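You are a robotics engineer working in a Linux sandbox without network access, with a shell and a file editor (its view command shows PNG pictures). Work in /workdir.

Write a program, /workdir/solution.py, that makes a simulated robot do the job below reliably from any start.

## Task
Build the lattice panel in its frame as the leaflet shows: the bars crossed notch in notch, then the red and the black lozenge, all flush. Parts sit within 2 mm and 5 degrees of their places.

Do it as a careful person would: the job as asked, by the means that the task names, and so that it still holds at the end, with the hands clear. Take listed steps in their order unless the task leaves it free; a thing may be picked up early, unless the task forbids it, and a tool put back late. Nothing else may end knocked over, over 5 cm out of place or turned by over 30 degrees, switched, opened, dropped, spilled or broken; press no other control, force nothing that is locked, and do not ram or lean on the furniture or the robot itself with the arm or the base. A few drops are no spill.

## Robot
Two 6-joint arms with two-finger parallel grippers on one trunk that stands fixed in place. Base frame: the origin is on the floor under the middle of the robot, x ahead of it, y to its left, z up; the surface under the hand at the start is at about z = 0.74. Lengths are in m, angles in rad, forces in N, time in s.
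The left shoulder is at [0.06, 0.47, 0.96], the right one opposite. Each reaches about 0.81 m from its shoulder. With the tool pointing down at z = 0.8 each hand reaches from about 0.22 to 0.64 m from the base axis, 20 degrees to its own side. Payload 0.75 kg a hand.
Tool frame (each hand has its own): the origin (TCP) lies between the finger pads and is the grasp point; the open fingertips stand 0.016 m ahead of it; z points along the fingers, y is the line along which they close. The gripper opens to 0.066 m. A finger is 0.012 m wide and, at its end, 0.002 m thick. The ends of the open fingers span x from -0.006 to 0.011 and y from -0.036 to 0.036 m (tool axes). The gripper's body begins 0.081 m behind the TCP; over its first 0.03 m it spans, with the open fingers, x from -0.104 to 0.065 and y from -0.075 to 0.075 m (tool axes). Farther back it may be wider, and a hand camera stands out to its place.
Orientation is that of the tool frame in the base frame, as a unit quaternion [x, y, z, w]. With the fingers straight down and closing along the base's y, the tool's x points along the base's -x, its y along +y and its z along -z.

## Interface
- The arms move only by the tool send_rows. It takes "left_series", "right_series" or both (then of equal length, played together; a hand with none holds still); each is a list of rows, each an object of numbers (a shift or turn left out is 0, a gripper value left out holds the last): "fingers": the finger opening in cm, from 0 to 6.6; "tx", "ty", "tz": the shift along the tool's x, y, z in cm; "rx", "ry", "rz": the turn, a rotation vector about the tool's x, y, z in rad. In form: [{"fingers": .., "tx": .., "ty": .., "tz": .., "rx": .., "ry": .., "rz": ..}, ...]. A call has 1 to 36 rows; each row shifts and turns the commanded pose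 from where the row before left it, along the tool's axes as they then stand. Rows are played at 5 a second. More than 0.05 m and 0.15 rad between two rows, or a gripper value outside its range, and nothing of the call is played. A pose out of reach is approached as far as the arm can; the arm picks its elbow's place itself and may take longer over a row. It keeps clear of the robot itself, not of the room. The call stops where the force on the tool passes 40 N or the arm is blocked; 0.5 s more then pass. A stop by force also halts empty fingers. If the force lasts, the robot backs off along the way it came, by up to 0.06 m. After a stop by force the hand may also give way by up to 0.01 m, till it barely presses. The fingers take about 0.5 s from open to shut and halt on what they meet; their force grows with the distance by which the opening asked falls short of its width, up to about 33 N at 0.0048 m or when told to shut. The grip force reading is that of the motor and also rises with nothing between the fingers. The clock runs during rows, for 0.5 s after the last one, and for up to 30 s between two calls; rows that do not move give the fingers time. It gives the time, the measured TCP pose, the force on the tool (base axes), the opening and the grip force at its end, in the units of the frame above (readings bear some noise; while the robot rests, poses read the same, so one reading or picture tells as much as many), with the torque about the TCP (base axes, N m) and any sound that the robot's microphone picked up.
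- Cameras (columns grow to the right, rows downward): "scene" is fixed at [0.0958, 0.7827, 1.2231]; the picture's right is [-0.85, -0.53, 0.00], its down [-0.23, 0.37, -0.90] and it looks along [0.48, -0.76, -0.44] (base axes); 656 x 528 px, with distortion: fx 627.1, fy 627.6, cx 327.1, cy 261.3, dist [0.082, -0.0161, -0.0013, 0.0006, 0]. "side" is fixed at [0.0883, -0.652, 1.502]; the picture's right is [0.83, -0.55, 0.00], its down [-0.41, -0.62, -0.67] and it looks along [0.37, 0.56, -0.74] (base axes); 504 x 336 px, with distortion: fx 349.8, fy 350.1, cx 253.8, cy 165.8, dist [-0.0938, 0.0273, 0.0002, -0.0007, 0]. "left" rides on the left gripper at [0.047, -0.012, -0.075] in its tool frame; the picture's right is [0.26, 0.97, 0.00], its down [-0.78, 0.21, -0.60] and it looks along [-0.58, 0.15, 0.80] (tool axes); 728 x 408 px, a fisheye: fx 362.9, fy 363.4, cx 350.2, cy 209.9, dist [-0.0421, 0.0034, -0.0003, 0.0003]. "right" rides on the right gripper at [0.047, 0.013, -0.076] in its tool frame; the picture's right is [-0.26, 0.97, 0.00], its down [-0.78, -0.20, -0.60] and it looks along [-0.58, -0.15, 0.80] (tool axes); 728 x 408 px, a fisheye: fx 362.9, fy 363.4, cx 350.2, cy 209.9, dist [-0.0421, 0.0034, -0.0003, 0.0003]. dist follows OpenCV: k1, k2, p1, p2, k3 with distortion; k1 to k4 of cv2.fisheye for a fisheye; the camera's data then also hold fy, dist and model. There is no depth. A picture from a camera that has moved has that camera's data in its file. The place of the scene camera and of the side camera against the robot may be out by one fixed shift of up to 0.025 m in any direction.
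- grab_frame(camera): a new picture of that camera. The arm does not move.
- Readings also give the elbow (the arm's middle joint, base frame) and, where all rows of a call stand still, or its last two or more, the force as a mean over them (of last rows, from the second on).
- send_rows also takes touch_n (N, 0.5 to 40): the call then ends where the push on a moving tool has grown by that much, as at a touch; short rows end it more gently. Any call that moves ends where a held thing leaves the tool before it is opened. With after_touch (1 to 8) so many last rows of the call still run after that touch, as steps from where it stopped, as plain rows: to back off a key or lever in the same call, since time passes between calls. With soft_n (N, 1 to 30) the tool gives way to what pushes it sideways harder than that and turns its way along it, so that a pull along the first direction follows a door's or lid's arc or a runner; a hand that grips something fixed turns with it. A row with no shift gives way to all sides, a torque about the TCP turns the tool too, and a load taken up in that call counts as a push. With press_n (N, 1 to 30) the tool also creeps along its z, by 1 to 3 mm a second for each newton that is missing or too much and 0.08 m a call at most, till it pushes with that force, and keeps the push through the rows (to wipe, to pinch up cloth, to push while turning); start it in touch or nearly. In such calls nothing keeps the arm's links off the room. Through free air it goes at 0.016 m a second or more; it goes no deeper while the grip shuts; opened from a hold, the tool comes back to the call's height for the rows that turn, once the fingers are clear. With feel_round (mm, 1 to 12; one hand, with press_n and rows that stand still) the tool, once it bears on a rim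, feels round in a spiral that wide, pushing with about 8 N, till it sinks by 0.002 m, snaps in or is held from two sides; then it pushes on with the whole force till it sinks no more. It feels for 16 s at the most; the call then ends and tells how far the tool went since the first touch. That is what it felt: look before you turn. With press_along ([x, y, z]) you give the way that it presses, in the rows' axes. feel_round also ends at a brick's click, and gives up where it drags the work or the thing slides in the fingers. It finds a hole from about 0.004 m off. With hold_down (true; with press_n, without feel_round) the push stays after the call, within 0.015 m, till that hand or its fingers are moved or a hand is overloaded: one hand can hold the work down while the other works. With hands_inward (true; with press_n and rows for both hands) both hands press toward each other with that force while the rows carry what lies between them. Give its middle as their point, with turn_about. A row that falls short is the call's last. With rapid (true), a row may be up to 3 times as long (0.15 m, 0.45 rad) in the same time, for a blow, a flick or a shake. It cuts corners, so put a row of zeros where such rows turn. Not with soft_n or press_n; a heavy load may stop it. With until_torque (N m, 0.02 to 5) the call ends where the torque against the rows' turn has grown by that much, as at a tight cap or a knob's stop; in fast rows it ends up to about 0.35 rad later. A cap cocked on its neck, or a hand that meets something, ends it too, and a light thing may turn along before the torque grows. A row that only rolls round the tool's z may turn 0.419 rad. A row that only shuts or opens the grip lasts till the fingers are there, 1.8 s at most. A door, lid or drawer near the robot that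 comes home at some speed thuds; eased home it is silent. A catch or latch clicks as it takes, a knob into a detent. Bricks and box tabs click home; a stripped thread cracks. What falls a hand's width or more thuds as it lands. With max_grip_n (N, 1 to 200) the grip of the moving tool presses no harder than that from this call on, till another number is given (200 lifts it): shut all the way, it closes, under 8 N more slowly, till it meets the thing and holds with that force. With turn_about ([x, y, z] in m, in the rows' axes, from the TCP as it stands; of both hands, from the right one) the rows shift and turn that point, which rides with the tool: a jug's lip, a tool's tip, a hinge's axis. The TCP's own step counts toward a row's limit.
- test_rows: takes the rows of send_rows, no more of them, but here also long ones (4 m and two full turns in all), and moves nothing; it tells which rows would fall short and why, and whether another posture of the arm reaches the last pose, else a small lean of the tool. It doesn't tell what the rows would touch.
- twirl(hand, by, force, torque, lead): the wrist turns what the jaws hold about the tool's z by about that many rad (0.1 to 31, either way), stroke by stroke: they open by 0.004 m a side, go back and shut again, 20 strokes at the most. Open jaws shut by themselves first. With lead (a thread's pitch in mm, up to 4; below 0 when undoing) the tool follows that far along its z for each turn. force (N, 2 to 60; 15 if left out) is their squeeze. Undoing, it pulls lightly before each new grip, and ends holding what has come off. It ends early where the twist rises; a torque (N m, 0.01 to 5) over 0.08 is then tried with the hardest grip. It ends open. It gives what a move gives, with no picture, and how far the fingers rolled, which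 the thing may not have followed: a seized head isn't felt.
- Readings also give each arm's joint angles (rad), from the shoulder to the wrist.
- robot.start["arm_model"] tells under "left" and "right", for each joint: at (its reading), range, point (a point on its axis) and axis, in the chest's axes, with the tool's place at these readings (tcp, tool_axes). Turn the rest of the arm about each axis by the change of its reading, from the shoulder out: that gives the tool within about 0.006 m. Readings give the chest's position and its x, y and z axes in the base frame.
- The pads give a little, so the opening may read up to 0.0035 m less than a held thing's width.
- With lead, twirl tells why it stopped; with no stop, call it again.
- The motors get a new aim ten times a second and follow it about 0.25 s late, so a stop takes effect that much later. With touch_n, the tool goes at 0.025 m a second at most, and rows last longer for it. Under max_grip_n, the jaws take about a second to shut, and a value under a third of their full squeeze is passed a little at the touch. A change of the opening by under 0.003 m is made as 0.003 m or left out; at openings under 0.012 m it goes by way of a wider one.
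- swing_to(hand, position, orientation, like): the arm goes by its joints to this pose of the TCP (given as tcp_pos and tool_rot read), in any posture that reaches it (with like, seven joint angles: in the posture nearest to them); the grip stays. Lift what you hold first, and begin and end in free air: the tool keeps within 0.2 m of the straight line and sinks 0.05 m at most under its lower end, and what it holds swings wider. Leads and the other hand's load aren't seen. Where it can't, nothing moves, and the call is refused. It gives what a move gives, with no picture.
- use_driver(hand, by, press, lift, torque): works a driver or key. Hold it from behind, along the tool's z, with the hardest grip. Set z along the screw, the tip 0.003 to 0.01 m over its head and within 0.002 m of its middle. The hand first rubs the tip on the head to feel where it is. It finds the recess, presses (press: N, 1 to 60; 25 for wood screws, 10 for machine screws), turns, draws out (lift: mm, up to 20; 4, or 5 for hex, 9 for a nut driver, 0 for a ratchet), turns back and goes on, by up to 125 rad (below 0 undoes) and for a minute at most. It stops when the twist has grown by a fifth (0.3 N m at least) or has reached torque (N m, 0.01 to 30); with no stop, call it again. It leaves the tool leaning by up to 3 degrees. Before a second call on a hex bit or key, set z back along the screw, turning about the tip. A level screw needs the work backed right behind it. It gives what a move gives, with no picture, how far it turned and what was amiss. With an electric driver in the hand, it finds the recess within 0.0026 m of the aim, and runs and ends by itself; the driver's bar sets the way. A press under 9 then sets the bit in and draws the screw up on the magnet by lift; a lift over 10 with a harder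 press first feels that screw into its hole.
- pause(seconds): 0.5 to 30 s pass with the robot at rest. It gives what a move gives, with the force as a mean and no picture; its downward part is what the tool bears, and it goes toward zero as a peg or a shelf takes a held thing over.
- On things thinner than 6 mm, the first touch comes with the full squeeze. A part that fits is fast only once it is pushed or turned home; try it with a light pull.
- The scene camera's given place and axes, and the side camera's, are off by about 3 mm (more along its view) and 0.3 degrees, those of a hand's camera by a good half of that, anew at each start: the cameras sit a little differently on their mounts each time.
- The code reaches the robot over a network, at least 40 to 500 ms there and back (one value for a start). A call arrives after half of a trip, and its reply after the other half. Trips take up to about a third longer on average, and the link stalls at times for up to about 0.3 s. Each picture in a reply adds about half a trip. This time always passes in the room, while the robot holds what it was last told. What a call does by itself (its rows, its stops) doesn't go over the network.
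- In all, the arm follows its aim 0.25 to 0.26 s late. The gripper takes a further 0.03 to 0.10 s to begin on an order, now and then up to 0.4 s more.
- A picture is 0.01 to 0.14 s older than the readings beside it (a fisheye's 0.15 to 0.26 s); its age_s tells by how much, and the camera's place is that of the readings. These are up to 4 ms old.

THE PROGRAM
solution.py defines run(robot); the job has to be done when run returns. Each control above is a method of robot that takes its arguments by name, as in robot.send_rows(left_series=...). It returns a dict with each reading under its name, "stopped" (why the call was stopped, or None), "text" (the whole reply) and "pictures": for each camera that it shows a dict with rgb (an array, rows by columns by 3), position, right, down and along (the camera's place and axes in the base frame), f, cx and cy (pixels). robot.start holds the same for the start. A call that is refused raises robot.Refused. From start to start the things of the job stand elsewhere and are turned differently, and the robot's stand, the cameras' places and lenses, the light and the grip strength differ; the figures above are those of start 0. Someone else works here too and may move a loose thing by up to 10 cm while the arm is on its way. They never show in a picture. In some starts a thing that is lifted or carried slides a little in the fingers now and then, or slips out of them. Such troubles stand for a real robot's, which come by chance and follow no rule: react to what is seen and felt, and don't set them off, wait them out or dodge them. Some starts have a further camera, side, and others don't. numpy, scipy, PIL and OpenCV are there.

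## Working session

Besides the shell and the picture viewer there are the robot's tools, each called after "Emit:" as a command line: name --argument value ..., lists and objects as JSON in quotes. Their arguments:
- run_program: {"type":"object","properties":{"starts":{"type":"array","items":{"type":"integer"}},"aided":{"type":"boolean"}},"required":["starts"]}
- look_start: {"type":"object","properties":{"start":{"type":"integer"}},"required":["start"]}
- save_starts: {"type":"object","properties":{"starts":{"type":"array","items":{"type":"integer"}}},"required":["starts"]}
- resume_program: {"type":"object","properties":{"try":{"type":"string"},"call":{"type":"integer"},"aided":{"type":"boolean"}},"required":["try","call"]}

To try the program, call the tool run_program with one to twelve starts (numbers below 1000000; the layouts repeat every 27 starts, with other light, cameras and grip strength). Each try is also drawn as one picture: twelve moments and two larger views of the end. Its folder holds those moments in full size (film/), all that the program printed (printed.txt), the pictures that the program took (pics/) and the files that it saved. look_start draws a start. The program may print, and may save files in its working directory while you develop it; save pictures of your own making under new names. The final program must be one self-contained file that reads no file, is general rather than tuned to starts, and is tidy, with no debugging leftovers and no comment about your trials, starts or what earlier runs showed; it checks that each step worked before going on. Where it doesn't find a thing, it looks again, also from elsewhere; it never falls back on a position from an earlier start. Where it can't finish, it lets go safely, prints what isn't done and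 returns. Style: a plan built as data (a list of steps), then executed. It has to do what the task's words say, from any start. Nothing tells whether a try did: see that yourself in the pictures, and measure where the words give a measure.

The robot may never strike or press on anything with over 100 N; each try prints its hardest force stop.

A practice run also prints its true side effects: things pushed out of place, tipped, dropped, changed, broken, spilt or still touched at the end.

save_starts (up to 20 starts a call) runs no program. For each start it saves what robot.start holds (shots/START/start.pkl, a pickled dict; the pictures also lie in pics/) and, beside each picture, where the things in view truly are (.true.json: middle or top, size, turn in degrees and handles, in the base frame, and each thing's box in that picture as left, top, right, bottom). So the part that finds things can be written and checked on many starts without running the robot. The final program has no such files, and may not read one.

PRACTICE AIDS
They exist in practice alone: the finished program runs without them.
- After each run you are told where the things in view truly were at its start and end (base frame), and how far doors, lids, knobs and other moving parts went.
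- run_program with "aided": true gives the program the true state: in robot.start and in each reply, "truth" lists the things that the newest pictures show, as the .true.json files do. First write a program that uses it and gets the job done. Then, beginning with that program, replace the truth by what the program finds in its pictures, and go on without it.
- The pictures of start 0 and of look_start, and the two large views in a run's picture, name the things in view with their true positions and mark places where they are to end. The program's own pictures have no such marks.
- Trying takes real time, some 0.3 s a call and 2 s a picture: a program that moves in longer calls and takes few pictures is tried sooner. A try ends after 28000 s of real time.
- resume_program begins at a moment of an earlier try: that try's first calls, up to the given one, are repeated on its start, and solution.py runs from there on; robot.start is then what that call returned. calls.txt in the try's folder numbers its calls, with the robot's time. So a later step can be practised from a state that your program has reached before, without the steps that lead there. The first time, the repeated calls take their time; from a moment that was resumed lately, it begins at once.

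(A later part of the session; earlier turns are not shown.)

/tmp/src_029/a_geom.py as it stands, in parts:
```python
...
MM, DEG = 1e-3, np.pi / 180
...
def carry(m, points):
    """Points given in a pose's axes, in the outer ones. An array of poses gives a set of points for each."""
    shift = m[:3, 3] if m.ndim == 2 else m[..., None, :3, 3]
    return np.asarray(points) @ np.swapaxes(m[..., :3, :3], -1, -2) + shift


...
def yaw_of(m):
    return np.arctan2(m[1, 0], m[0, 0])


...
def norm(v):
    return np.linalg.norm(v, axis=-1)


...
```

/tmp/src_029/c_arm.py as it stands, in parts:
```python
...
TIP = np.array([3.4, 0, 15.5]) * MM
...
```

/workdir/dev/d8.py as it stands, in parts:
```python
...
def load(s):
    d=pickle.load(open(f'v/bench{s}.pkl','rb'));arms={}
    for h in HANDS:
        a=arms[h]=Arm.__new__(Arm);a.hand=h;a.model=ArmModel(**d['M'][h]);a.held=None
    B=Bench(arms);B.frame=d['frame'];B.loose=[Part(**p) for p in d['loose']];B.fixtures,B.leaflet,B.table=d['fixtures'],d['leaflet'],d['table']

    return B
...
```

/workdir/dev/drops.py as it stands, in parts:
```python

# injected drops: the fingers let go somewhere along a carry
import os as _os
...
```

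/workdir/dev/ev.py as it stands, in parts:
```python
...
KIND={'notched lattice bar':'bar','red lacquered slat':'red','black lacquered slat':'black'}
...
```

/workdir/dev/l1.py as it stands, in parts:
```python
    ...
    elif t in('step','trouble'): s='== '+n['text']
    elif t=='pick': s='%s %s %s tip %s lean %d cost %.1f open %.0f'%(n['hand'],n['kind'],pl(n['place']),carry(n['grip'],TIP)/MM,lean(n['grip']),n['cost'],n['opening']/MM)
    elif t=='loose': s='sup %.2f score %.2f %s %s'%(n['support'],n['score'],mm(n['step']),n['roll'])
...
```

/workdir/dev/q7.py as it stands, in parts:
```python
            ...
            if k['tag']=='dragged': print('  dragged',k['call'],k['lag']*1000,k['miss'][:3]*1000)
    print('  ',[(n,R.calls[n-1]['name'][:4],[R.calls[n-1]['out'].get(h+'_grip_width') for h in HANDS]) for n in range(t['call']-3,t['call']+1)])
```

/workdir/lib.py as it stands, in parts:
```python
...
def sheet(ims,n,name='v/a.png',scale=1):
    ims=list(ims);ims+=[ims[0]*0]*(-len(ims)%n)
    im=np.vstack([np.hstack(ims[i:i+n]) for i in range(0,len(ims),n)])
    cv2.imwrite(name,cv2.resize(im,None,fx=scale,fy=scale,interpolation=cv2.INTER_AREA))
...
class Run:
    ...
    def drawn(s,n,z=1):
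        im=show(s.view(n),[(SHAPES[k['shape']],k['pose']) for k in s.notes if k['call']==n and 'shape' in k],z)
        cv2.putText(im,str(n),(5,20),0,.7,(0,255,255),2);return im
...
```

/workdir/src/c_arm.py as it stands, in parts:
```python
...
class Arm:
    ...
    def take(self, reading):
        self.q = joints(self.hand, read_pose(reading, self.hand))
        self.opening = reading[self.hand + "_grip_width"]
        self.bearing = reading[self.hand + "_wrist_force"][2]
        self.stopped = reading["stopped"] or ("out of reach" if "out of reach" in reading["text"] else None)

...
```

```bash
cd /workdir; cat > dev/q8.py <<'E'
from ev import *
# around each real trouble: the pick, the readings and the truth
ims=[]
for run in sys.argv[1:]:
    R=Run(run)
    for t in [k for k in R.notes if k['tag']=='trouble' and 'injected' not in k['text'] and 'no such' not in k['text']]:
        p=[k for k in R.notes if k['tag']=='pick' and k['call']<t['call']][-1];h=p['hand']
        L=[k for k in R.notes if k['tag']=='loose' and p['call']<k['call']<=t['call']]
        print(run,t['call'],t['text'][:40],'| pick',p['call'],h,(p['place'][:3,3]*1000).round(),round(yaw_of(p['place'])/DEG),'tip',(carry(p['grip'],TIP)*1000).round(1),'lean',round(np.degrees(np.arctan2(p['grip'][0,2],-p['grip'][2,2]))),'twist %.0f'%np.degrees(np.arccos(abs(p['grip'][1,1]))),'cost %.1f open %.0f'%(p['cost'],p['opening']*1000))
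        if L and t['call']-p['call']<16:
            l=L[-1];print('   loose',(l['pose'][:3,3]*1000).round(1),round(yaw_of(l['pose'])/DEG),l['roll'],round(l['support'],2),'truth',[(x['centre'],x['yaw'],x['tilt']) for x in R.calls[l['call']-1]['out'].get('truth',[]) if norm(np.array(x['centre'])-l['pose'][:3,3])<.03])
            print('   ',[(R.calls[n]['out'][h+'_wrist_force'][2],round(R.calls[n]['out'][h+'_grip_width']*1000,1)) for n in range(l['call'],t['call']) if h+'_grip_width' in R.calls[n]['out']],[round(k['miss'][2]*1000,1) for k in R.notes if k['tag']=='reach' and l['call']<k['call']<=t['call']])
            im=R.drawn(l['call']);cv2.putText(im,run[4:],(80,20),0,.7,(0,255,255),2);ims.append(im[:,100:620])
sheet(ims,4,scale=.85)
E
./r dev/q8.py 030_start175 030_start184 030_start189 030_start188 030_start169
```

```text
030_start175 561 the right hand has no proper hold of the | pick 555 right [ 278. -235.  749.] 86 tip [-1.  0. -5.] lean 0 twist nan cost 0.1 open 22
   loose [ 282.8 -233.6  749.4] 85 (0, 0) 0.46 truth [([0.275, -0.231, 0.749], -95.0, 0)]
    [(2.1, 21.8), (1.9, 21.8), (2.7, 17.9)] [np.float64(-0.3)]
030_start175 629 the right arm was stopped: stopped in ro | pick 621 right [ 283. -234.  743.] 85 tip [-18.   -0.   -2.5] lean 5 twist 0 cost 9.0 open 34
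   loose [ 283.9 -233.2  742.7] 85 (1, 1) 0.66 truth [([0.282, -0.231, 0.743], -96.0, 90)]
    [(2.0, 33.9), (1.3, 33.9), (1.0, 33.9), (1.6, 33.9), (7.5, 33.6), (-0.7, 25.2)] [np.float64(0.8)]
030_start175 691 the right hand has no proper hold of the | pick 686 right [ 286. -234.  743.] 84 tip [-8.   0.  -1.8] lean -17 twist 30 cost 17.0 open 50
   loose [ 286.6 -232.7  743.4] 84 (1, 1) 0.74 truth [([0.285, -0.231, 0.743], -96.0, 90)]
    [(0.8, 50.7), (5.3, 50.7), (7.3, 0.0)] [np.float64(4.7)]
030_start184 852 the right arm was stopped: stopped in ro | pick 844 right [ 354. -276.  743.] 0 tip [-18.   -0.   -2.5] lean 5 twist 0 cost 8.9 open 34
   loose [ 354.3 -276.1  743.3] -1 (1, 1) 0.68 truth [([0.35, -0.274, 0.743], -180.0, 90)]
    [(2.1, 34.0), (1.2, 34.0), (0.8, 34.0), (3.6, 34.0), (10.5, 34.3), (1.7, 17.8)] [np.float64(1.6)]
030_start189 758 the right arm was stopped: stopped in ro | pick 753 right [514. -42. 774.] 42 tip [-1. -0. -5.] lean 15 twist 0 cost 0.2 open 17
   loose [512.2 -42.4 773.6] 41 (0, 0) 0.62 truth [([0.512, -0.041, 0.773], -139.0, 0)]
    [(1.2, 17.2), (1.2, 17.2), (0.9, 5.9)] [np.float64(0.8)]
030_start188 179 the left hand has no proper hold of the  | pick 169 left [569. 254. 755.] 179 tip [29.  -0.  -2.7] lean -15 twist nan cost 8.3 open 35
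   loose [570.1 254.8 754.6] 179 (1, 1) 0.87 truth [([0.568, 0.254, 0.755], -1.0, 90)]
    [(0.8, 34.9), (1.6, 34.9), (-0.8, 34.9), (0.5, 34.9), (1.2, 34.9), (0.3, 34.9), (2.6, 34.9), (6.5, 31.3)] [np.float64(-1.2)]
030_start188 232 the fingers came down on something by th | pick 228 left [570. 251. 755.] -180 tip [29.   0.  -1.9] lean -25 twist 0 cost 9.0 open 35
   loose [571.3 251.5 754.7] -180 (1, 1) 0.9 truth [([0.568, 0.251, 0.755], 0.0, 90)]
    [(1.8, 34.9), (13.9, 35.2)] [np.float64(12.3)]
030_start188 277 the fingers came down on something by th | pick 272 left [571. 252. 755.] -180 tip [29. -0. -3.] lean -5 twist 0 cost 8.7 open 35
   loose [571.7 250.9 754.6] -180 (1, 1) 0.9 truth [([0.569, 0.251, 0.755], 0.0, 90)]
    [(0.9, 34.9), (14.0, 35.2)] [np.float64(11.7)]
030_start188 322 the fingers came down on something by th | pick 317 left [572. 251. 755.] -180 tip [29.  -0.  -2.7] lean -15 twist 0 cost 12.3 open 35
   loose [571.5 251.6 754.4] -180 (1, 1) 0.9 truth [([0.569, 0.251, 0.755], 0.0, 90)]
    [(1.2, 34.9), (13.3, 35.1)] [np.float64(12.9)]
030_start188 367 the fingers came down on something by th | pick 362 left [571. 252. 754.] -180 tip [29.   0.  -1.5] lean -30 twist 0 cost 12.8 open 35
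   loose [572.7 251.8 754.2] -180 (1, 1) 0.88 truth [([0.569, 0.251, 0.755], 0.0, 90)]
    [(0.2, 34.9), (13.3, 35.1)] [np.float64(13.4)]
030_start188 412 the fingers came down on something by th | pick 407 left [573. 252. 754.] -180 tip [29.  0. -3.] lean -5 twist 0 cost 12.7 open 35
   loose [571.2 251.5 754.2] -180 (1, 1) 0.9 truth [([0.569, 0.251, 0.755], 0.0, 90)]
    [(1.5, 34.9), (13.2, 35.1)] [np.float64(12.5)]
030_start188 419 a bar is not where it was | pick 417 left [574.   6. 768.] 94 tip [29.   0.  -0.8] lean -40 twist 0 cost 4.8 open 30
   loose [578.7  19.3 768.2] 93 (3, 3) 0.38 truth []
    [] []
030_start169 117 the left arm was stopped: out of reach | pick 116 left [403. 294. 757.] 170 tip [12. -0. -6.] lean -35 twist 0 cost 3.5 open 23
030_start169 808 a black slat is not where it was | pick 806 right [ 632. -223.  743.] 29 tip [-18.   -0.   -2.2] lean 15 twist 0 cost 8.3 open 34
   loose [ 632.1 -223.   743.1] 33 (1, 1) 0.41 truth [([0.637, -0.216, 0.743], 30.0, 90)]
    [] []
030_start169 895 a black slat is not where it was | pick 892 right [ 278. -144.  743.] 116 tip [-18.    0.   -1.8] lean 20 twist 0 cost 8.9 open 34
   loose [ 276.8 -144.7  743.6] 117 (1, 1) 0.32 truth [([0.282, -0.141, 0.743], -63.0, 90)]
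    [] []
030_start169 950 the fingers came down on something by th | pick 946 right [ 280. -143.  738.] 117 tip [-16.    0.   -2.5] lean 10 twist 0 cost 14.1 open 34
   loose [ 278.5 -145.   738.3] 116 (1, 1) 0.64 truth [([0.282, -0.141, 0.743], -63.0, 90)]
    [(1.2, 34.0), (23.1, 35.0)] [np.float64(8.5)]
030_start169 995 the fingers came down on something by th | pick 991 right [ 278. -145.  738.] 116 tip [-4.  -0.  -1.8] lean 20 twist 0 cost 14.4 open 34
   loose [ 277.5 -144.4  738.2] 116 (1, 1) 0.63 truth [([0.282, -0.141, 0.743], -63.0, 90)]
    [(2.3, 33.8), (28.7, 35.5)] [np.float64(8.4)]
030_start169 1040 the fingers came down on something by th | pick 1036 right [ 277. -144.  738.] 116 tip [-16.   -0.   -1.8] lean 20 twist 0 cost 15.4 open 34
   loose [ 278.1 -145.2  739.7] 116 (1, 1) 0.61 truth [([0.282, -0.141, 0.743], -63.0, 90)]
    [(1.5, 33.8), (22.3, 35.6)] [np.float64(7.1)]/workdir/dev/q8.py:9: RuntimeWarning: invalid value encountered in arccos
  print(run,t['call'],t['text'][:40],'| pick',p['call'],h,(p['place'][:3,3]*1000).round(),round(yaw_of(p['place'])/DEG),'tip',(carry(p['grip'],TIP)*1000).round(1),'lean',round(np.degrees(np.arctan2(p['grip'][0,2],-p['grip'][2,2]))),'twist %.0f'%np.degrees(np.arccos(abs(p['grip'][1,1]))),'cost %.1f open %.0f'%(p['cost'],p['opening']*1000))
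```

View /workdir/v/a.png

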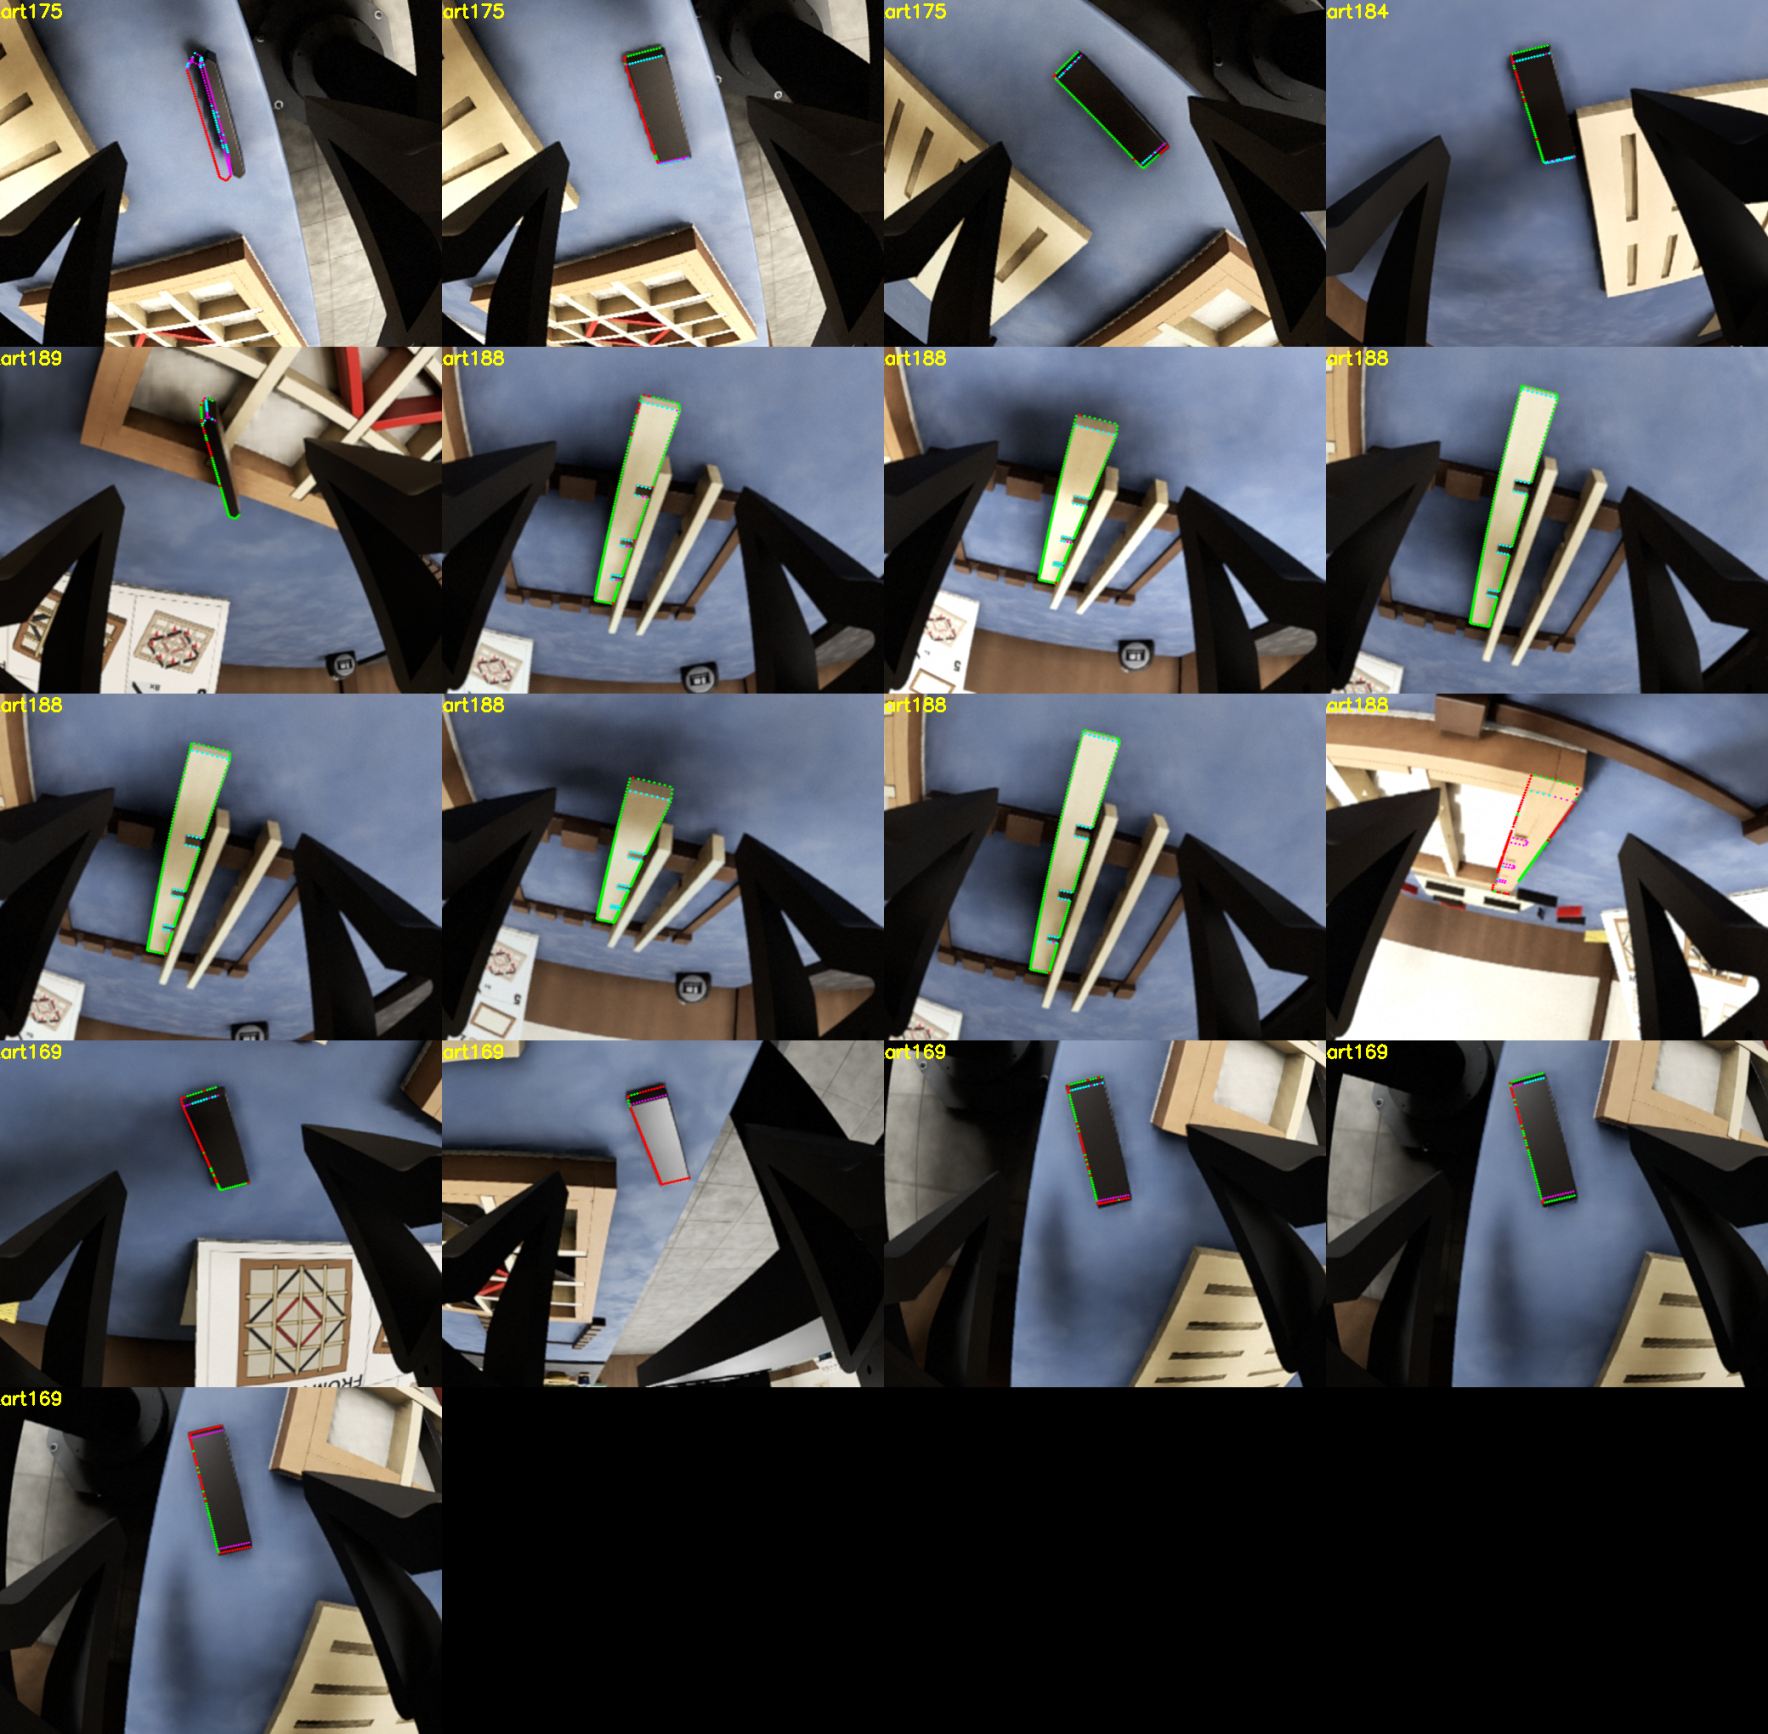

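```bash
cd /workdir && cat > dev/q9.py <<'E'
from ev import *
print('touch sequences')
for d in sorted(glob.glob('runs/030*')):
    R=Run(d[5:]);seq=[]
    for k in R.notes:
        if k['tag']=='pick': p=k;seq=[]
        if k['tag']=='touch': seq.append(k)
        if k['tag']=='reach' and seq:
            h=p['hand'];cl=[c for c in R.calls[k['call']:k['call']+2] if c['args'].get(h+'_series',[{}])[0].get('fingers')==0]
            he=[n for n in R.notes if n['tag']=='held' and k['call']<n['call']<k['call']+6]
            print(d[14:],k['call'],p['kind'][:3],'z%.0f'%(p['place'][2,3]*1000),'i%.0f'%seq[0]['idle'],' '.join('%.1f:%.0f'%(s['at'],s['bearing']) for s in seq),'| shut',cl and (cl[0]['out'][h+'_wrist_force'][2],bool(cl[0]['out']['stopped'])),he and ('%.2f dz %.1f'%(he[0]['support'],he[0]['step'][2]*1000)));seq=[]
print('loose scores < .55: run call kind roll score, distance to truth')
for d in sorted(glob.glob('runs/02[2-9]*')+glob.glob('runs/030*')):
    if not os.path.exists(d+'/log.pkl'): continue
    L=pickle.load(open(d+'/log.pkl','rb'))
    for k in L['notes']:
        if k['tag']=='loose' and k['support']<.47:
            T=[x for x in L['calls'][k['call']-1]['out'].get('truth',[]) if KIND.get(x['name'])==k['shape']]
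            dist=min([norm(np.array(x['centre'])-k['pose'][:3,3]) for x in T],default=1)
            print('%s:%d %s%d z%.0f s%.2f d%.0f st%.0f'%(d[5:8]+'_'+d[14:],k['call'],k['shape'][:3],k['roll'][1],k['pose'][2,3]*1000,k['support'],dist*1000,norm(k['step'][:2])*1000),end=' | ')
E
./r dev/q9.py
```

```text
touch sequences
167 180 bar z768 i1 5.1:2 4.2:2 4.1:1 3.1:1 0.6:1 1.3:1 | shut (0.3, False) 0.93 dz -0.1
167 507 red z762 i2 4.2:2 3.2:0 2.4:1 1.4:1 -0.1:1 -1.8:0 | shut (1.0, False) 0.54 dz 0.3
167 688 bla z753 i2 4.0:2 2.7:-0 1.2:1 0.7:4 0.3:12 | shut (5.8, False) 0.05 dz -0.0
167 802 bla z754 i2 1.8:2 1.6:2 1.1:-2 1.3:-1 1.2:1 1.1:5 | shut (3.8, False) 0.98 dz -0.0
169 328 bar z769 i1 3.1:2 1.6:1 0.2:0 -0.7:3 -0.7:2 -0.6:4 | shut (4.0, False) 0.84 dz 1.0
169 384 bar z744 i1 3.7:3 3.5:8 | shut (7.3, False) 0.87 dz -0.4
169 680 bla z751 i2 2.6:1 1.6:2 0.3:2 0.2:1 -0.9:2 -1.0:3 | shut (1.8, False) 0.94 dz -0.6
169 866 bla z744 i2 5.9:2 3.6:1 2.7:1 1.7:2 1.3:2 -0.0:2 | shut (0.3, False) 0.97 dz -0.2
169 950 bla z738 i1 8.6:23 | shut [] []
169 995 bla z738 i2 8.7:29 | shut [] []
169 1040 bla z738 i2 7.2:22 | shut [] []
169 1085 bla z740 i3 5.9:17 | shut (1.9, False) 0.79 dz 1.8
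169 1104 bla z743 i2 2.1:1 0.8:4 0.9:0 1.0:6 | shut (7.5, False) 1.00 dz -0.1
171 567 bla z761 i1 3.8:2 3.1:3 2.8:4 2.6:6 | shut (4.2, False) 0.70 dz 0.9
172 382 bla z761 i2 3.4:3 1.9:2 1.0:1 0.0:1 -0.3:4 -0.4:6 | shut (4.5, False) 0.51 dz 0.1
172 680 bla z769 i1 1.0:2 2.0:1 0.3:1 -0.1:3 -0.5:3 -1.1:6 | shut (4.8, False) 0.92 dz 1.0
174 263 bar z757 i1 1.4:2 1.7:-1 1.9:1 -1.2:1 -1.1:-4 -1.0:3 | shut (1.7, False) 1.00 dz 0.4
174 479 red z764 i2 2.3:2 1.5:1 1.3:1 0.1:2 -0.3:4 -0.3:5 | shut (2.1, False) 0.52 dz 0.3
174 681 bla z762 i1 4.4:2 3.2:1 1.8:2 -1.0:2 -1.8:1 -2.2:0 | shut (1.0, False) 0.96 dz 0.7
174 810 bla z743 i2 4.8:1 3.0:1 1.9:2 0.6:2 0.4:2 0.4:8 | shut (4.6, False) 1.00 dz 0.4
174 884 bla z744 i2 2.9:1 1.9:1 1.2:1 -0.7:1 -1.1:2 -1.1:4 | shut (2.0, False) 0.97 dz 0.2
175 628 bla z743 i2 2.9:1 1.2:1 1.3:2 0.8:8 | shut (-0.7, True) []
175 690 bla z743 i1 5.0:5 | shut (7.3, False) []
175 759 bla z744 i1 3.5:2 1.4:2 0.2:4 0.1:10 | shut (7.8, False) 0.94 dz 0.3
181 500 bla z759 i1 1.9:2 1.7:1 0.0:0 -0.1:-0 -1.8:1 -1.8:1 | shut (5.2, False) 1.00 dz 0.8
181 660 bla z743 i2 2.6:1 1.8:2 0.6:2 0.3:4 0.1:10 | shut (11.1, False) 0.94 dz -0.3
181 708 bla z744 i1 2.1:2 2.1:3 1.4:7 | shut (4.5, False) 0.27 dz -0.3
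184 497 red z742 i1 3.5:1 2.8:0 2.0:11 | shut (7.2, False) 0.95 dz 0.6
184 851 bla z743 i2 2.8:1 2.1:1 1.6:4 1.6:10 | shut (1.7, True) []
184 909 bla z743 i1 4.8:1 3.3:1 1.9:1 1.7:2 0.6:2 0.6:6 | shut (7.8, False) 0.98 dz 1.2
188 178 bar z755 i1 3.5:2 0.5:-1 1.4:0 0.4:1 -0.9:0 -1.2:3 | shut (6.5, False) []
188 232 bar z755 i2 12.1:14 | shut [] []
188 277 bar z755 i1 11.6:14 | shut [] []
188 322 bar z755 i1 12.6:13 | shut [] []
188 367 bar z754 i1 12.9:13 | shut [] []
188 412 bar z754 i2 12.2:13 | shut [] []
189 263 bar z768 i1 3.0:1 -0.8:2 -0.8:-2 1.3:-2 2.0:2 -2.6:2 | shut (1.4, False) 0.84 dz 1.0
189 517 bla z761 i2 1.7:2 1.9:-3 2.0:-1 -1.5:2 -1.6:-2 -1.5:-3 | shut (0.0, False) 0.98 dz -0.9
189 871 bla z744 i2 3.1:1 1.2:1 1.1:1 0.8:5 0.8:8 | shut (8.7, False) 0.98 dz 0.2
loose scores < .55: run call kind roll score, distance to truth
022_4:413 bla0 z749 s0.39 d152 st2 | 022_4:456 bla0 z749 s0.39 d152 st2 | 022_4:499 bla0 z750 s0.37 d158 st6 | 022_4:542 bla0 z749 s0.40 d152 st0 | 022_4:585 bla0 z749 s0.43 d152 st3 | 023_21:266 bar3 z760 s0.40 d66 st2 | 023_27:581 red1 z743 s0.46 d2 st2 | 024_44:338 red0 z750 s0.00 d71 st1 | 024_48:194 red0 z749 s0.01 d1000 st1 | 024_48:559 bla0 z749 s0.45 d128 st1 | 024_52:46 bla0 z750 s0.04 d69 st22 | 024_52:516 red1 z744 s0.06 d80 st7 | 024_57:219 bar2 z756 s0.31 d86 st17 | 024_57:316 red0 z750 s0.00 d1000 st1 | 024_57:403 red0 z750 s0.20 d40 st18 | 024_60:363 red0 z750 s0.45 d1000 st23 | 024_68:308 red0 z749 s0.00 d72 st1 | 024_68:396 red0 z750 s0.04 d54 st13 | 024_68:706 bla0 z749 s0.00 d38 st0 | 024_68:763 bla1 z742 s0.00 d35 st0 | 024_68:820 bla1 z742 s0.00 d32 st0 | 024_68:877 bla1 z742 s0.00 d34 st0 | 024_68:934 bla1 z742 s0.01 d31 st0 | 024_68:991 bla1 z742 s0.00 d32 st1 | 024_68:1048 bla1 z742 s0.00 d33 st1 | 024_80:203 red0 z750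 s0.08 d17 st17 | 024_80:289 red0 z750 s0.00 d58 st13 | 024_80:511 red1 z745 s0.01 d37 st0 | 024_80:568 red1 z745 s0.01 d61 st1 | 024_80:625 red1 z745 s0.01 d37 st1 | 024_80:682 red1 z745 s0.01 d38 st0 | 024_80:739 red1 z745 s0.01 d64 st1 | 024_80:796 red1 z744 s0.01 d61 st1 | 024_92:193 bar2 z750 s0.10 d68 st20 | 024_92:299 red0 z749 s0.29 d40 st21 | 024_92:454 red1 z755 s0.05 d52 st1 | 026_22:73 bla1 z744 s0.42 d5 st2 | 027_102:471 bla0 z749 s0.04 d81 st17 | 027_121:353 bla0 z749 s0.44 d1000 st1 | 027_95:427 bla1 z744 s0.43 d8 st4 | 029_152:283 bla0 z749 s0.47 d4 st2 | 029_160:61 bla0 z749 s0.45 d2 st2 | 029_160:504 bla0 z749 s0.45 d95 st4 | 029_160:542 bla0 z749 s0.43 d3 st4 | 030_167:682 bla1 z753 s0.35 d6 st1 | 030_169:808 bla1 z743 s0.41 d9 st0 | 030_169:895 bla1 z744 s0.32 d6 st1 | 030_172:576 bla0 z750 s0.46 d7 st0 | 030_175:558 bla0 z749 s0.46 d8 st5 | 030_177:434 bla0 z749 s0.47 d7 st4 | 030_188:419 bar3 z768 s0.38 d65 st14 | 030_189:695 bla0 z750 s0.42 d1 st2 | 
```

```bash
cd /workdir && ls && wc -l src/* && cat build.sh && cat src/c_arm.py
```

```text
build.sh
dev
lib.py
pics
r
runs
shots
solution.py
src
start0
tt.py
v
   138 src/a_geom.py
   525 src/b_vision.py
   164 src/c_arm.py
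   190 src/d_scene.py
   166 src/e_bench.py
   330 src/f_routes.py
   416 src/g_skills.py
   188 src/z_main.py
  2117 total
#!/bin/bash
# build.sh [main.py] : dev build;  build.sh final : tidy build
cd /workdir
if [ "$1" = final ]; then cat src/[a-z]_*.py | grep -v '# dbg$' > solution.py
elif [ -n "$1" ]; then cat src/[a-y]_*.py $1 dev/wrap.py > solution.py
else cat src/[a-z]_*.py dev/wrap.py > solution.py; fi
python3 -c "compile(open('solution.py').read(),'s','exec')"; wc -l solution.py

# ---------------------------------------------------------------- moving the arms

JOINT_RANGE = np.array([[-3.03, -1.7, 0.38, -3.0, 0.1, -3.03], [3.03, 1.222, 3.05, 3.0, 2.18, 3.03]])
JOINT_MARGIN = np.array([0.05, 0.035, 0.05, 0.1, 0.04, 0.11])
REACH, FULL_REACH = 0.5945, 0.6025
STIFFNESS = np.array([43, 265, 227, 10.5, 37, 10.4])    # of the joints, in N m / rad
OPEN = 66 * MM
TIP = np.array([3.4, 0, 15.5]) * MM


class Trouble(Exception):
    """A step did not go as it should; the robot looks again and has another go."""


def within_reach(hand, tool, reach=REACH):
    """The pose itself, or the nearest one towards the shoulder that the wrist gets to."""
    w = wrist_of(hand, tool)
    level_reach = np.sqrt(reach ** 2 - w[2] ** 2)
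    return pose(np.r_[w[:2] * min(0, level_reach / norm(w[:2]) - 1), 0]) @ tool


def between(a, b, count):
    step = gap(b, a)
    return [nudged(a, step * k / count) for k in range(1, count + 1)]


class Arm:
    """One arm. Its joints sag and stick, so every command leads the wanted angle by that much."""

    def __init__(self, robot, hand):
        self.robot, self.hand = robot, hand
        self.take(robot.start)
        self.aim = read_pose(robot.start, hand)
        self.given_mount = inverse(self.aim) @ camera_pose(robot.start["pictures"][hand])
        self.model = ArmModel(hand, self.given_mount)
        self.lead_error = np.zeros((2, 6))
        self.held = None    # the Part in the fingers, with its place in the tool's axes

    def take(self, reading):
        self.q = joints(self.hand, read_pose(reading, self.hand))
        self.opening = reading[self.hand + "_grip_width"]
        self.bearing = reading[self.hand + "_wrist_force"][2]
        self.stopped = reading["stopped"] or ("out of reach" if "out of reach" in reading["text"] else None)

    @property
    def tool(self):
        return self.model.tool(self.q)

    def effort(self, tools, spare=1.0):
        """How awkward each of these tool poses is for the arm; infinite where it is out of reach.

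        Plans keep the whole margin to the arm's limits to spare, so that carrying them out may use some of it.
        """
        q, stretch = self.model.joints(tools), norm(wrist_of(self.hand, tools))
        low, high = JOINT_RANGE + np.outer((spare, -spare), JOINT_MARGIN)
        within = (stretch < FULL_REACH - spare * (FULL_REACH - REACH)) & ((q > low) & (q < high)).all(-1)
        cost = (ramp(stretch, REACH - 0.025, REACH) ** 2 + 0.4 * ramp(q[..., 1], 1.12, 1.19) ** 2
                + 2 * ramp(q[..., 4], 0.6, 0.14) ** 2 + ramp(np.abs(q[..., 3]), 1.0, 2.5) + (q[..., 5] / 3) ** 4
                + 0.4 * ramp(tools[..., 1, 1], 0.3, -1))
        return np.where(within, cost, np.inf)

    def look(self):
        picture = self.robot.grab_frame(camera=self.hand)["pictures"][self.hand]
        view = View(self.hand, picture, self.opening, self.given_mount).calibrate(self.model)
        self.q = view.q
        return view

    def leads(self, q):
        """The command's lead on each joint while its angle falls, and while it rises."""
        upper, fore = np.sin(q[1] + ELBOW_BEND), np.sin(q[1] + q[2])
        middle = np.array([0, -1 - 17 * upper - 9 * fore, -6.5, 0, 0, 0])
        half = np.array([2.4, 11.5 + 7.5 * upper - 3 * fore, 6, 2.2, 3.5, 2.5])
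        return np.array([middle - half, middle + half]) * 1e-3 + self.lead_error

    def jump(self, target):
        """Swings by the joints to a pose, which also sets the commanded pose anew."""
        q = self.model.joints(target)
        self.aim = forward(self.hand, q + self.leads(q).mean(0))
        self.take(self.robot.swing_to(hand=self.hand, position=self.aim[:3, 3].tolist(),
                                      orientation=Rotation.from_matrix(self.aim[:3, :3]).as_quat().tolist()))

    def rows_to(self, q):
        """The rows that take the command on to these joint angles, rounded so that the robot plays them exactly."""
        aim = forward(self.hand, q)
        change, rows = gap(aim, self.aim), []
        for stage in between(self.aim, aim, 1 + int(max(norm(change[:3]) / 0.048, norm(change[3:]) / 0.143))):
            step = inverse(self.aim) @ stage
            shift, rotation = (step[:3, 3] * 100).round(2), rotvec(step[:3, :3]).round(3)
            self.aim = self.aim @ pose(shift / 100, turn(rotation))
            rows.append(dict(zip(("tx", "ty", "tz", "rx", "ry", "rz"), np.r_[shift, rotation].tolist())))
        return rows

    def follow(self, path, fingers=None, free=False):
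        """Runs through true tool poses, one a row. In free air, it learns the leads from where it ends."""
        first = q = self.q
        lead = joints(self.hand, self.aim) - q
        rows = []
        for target in path:
            wanted = self.model.joints(within_reach(self.hand, target, FULL_REACH)).clip(*JOINT_RANGE)
            lead = np.clip(lead + 12 * (wanted - q), *self.leads(wanted))
            before, q = q, wanted
            rows += self.rows_to(q + lead)
        self.send(rows + [{}], fingers)
        if free:
            for j in np.flatnonzero((np.abs(self.q - first) > 3e-3) & (np.abs(q - before) > 1e-4) & (np.abs(q - self.q) < 0.015)):
                edge = int(q[j] > before[j])
                self.lead_error[edge, j] += 0.12 * (lead[j] + q[j] - self.q[j] - self.leads(q)[edge, j])
        note("follow", hand=self.hand, first=first, before=before, wanted=q, lead=lead, got=self.q, edges=self.leads(q), free=free, n=len(rows), target=path[-1], tool=self.tool)  # dbg

    def send(self, rows, fingers=None):
        if fingers is not None:
            rows[0]["fingers"] = fingers * 100
        for k in range(0, len(rows), 36):
            self.take(self.robot.send_rows(**{self.hand + "_series": rows[k:k + 36]}))
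            if self.stopped:
                self.aim = forward(self.hand, self.q)
                raise Trouble(f"the {self.hand} arm was stopped: {self.stopped}")

    def push(self, *forces):
        """Makes the fingertips push from where they are, with one force a row."""
        low, high = self.leads(self.q)
        tips = np.array([carry(forward(self.hand, self.q + step), TIP) for step in 1e-4 * np.eye(7, 6)])
        rows = []
        for force in forces:
            give = (tips[:6] - tips[6]) / 1e-4 @ force / STIFFNESS
            rows += self.rows_to(self.q + give + low + (high - low) * ramp(give, -2e-3, 2e-3))
        self.send(rows)

    def stir(self, down, sideways, first):
        """Bears down while a side force goes round from its first direction, so that a part finds its way."""
        angles = np.arctan2(first[1], first[0]) + np.r_[0, np.linspace(0, 2 * np.pi, 9)]
        self.push(*[sideways * turn(Z * angle) @ X - down * Z for angle in angles], -down * Z)

    def set_fingers(self, opening):
        self.send([{}], opening)

    def glide(self, target, step=8 * MM, fingers=None, free=True):
        """A short straight move that slows down towards its end."""
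        start = self.tool
        change = gap(target, start)
        count = 1 + int(1.5 * max(norm(change[:3]), norm(change[3:]) * 0.12) / step)
        self.follow([nudged(start, change * np.sin(np.pi / 2 * k / count)) for k in range(1, count + 1)], fingers, free)

    def touch_down(self, target):
        """Comes down by small steps through a pose just over the table, until the fingertips rest on it."""
        idle = max(self.bearing, 1.0)
        for height in range(3, -3, -1):
            self.glide(raised(target, height * MM), 6 * MM, free=False)
            note("touch", height=height, bearing=self.bearing, idle=idle, at=(self.tool - target)[2, 3] / MM)  # dbg
            if self.bearing > idle + 4:
                return

    def route(self, start, target):
        """Poses from start to target: the wrist on a straight line, the hand turning as its joints allow."""
        qa, qb = self.model.joints(start), self.model.joints(target)
        span = max(norm(target[:3, 3] - start[:3, 3]) / 0.042, np.abs(qb - qa).max() / 0.14, norm(gap(target, start)[3:]) / 0.13)
        count = 2 + int(span * 1.15)
        pace = np.minimum(np.minimum(np.arange(count) + 0.7, np.arange(count)[::-1] + 0.3), 2)
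        path = []
        for t in np.cumsum(pace) / pace.sum():
            rotation = self.model.tool(qa + (qb - qa) * t)[:3, :3]
            path.append(within_reach(self.hand, pose(start[:3, 3] + (target[:3, 3] - start[:3, 3]) * t, rotation)))
        return path[:-1] + [target]
```

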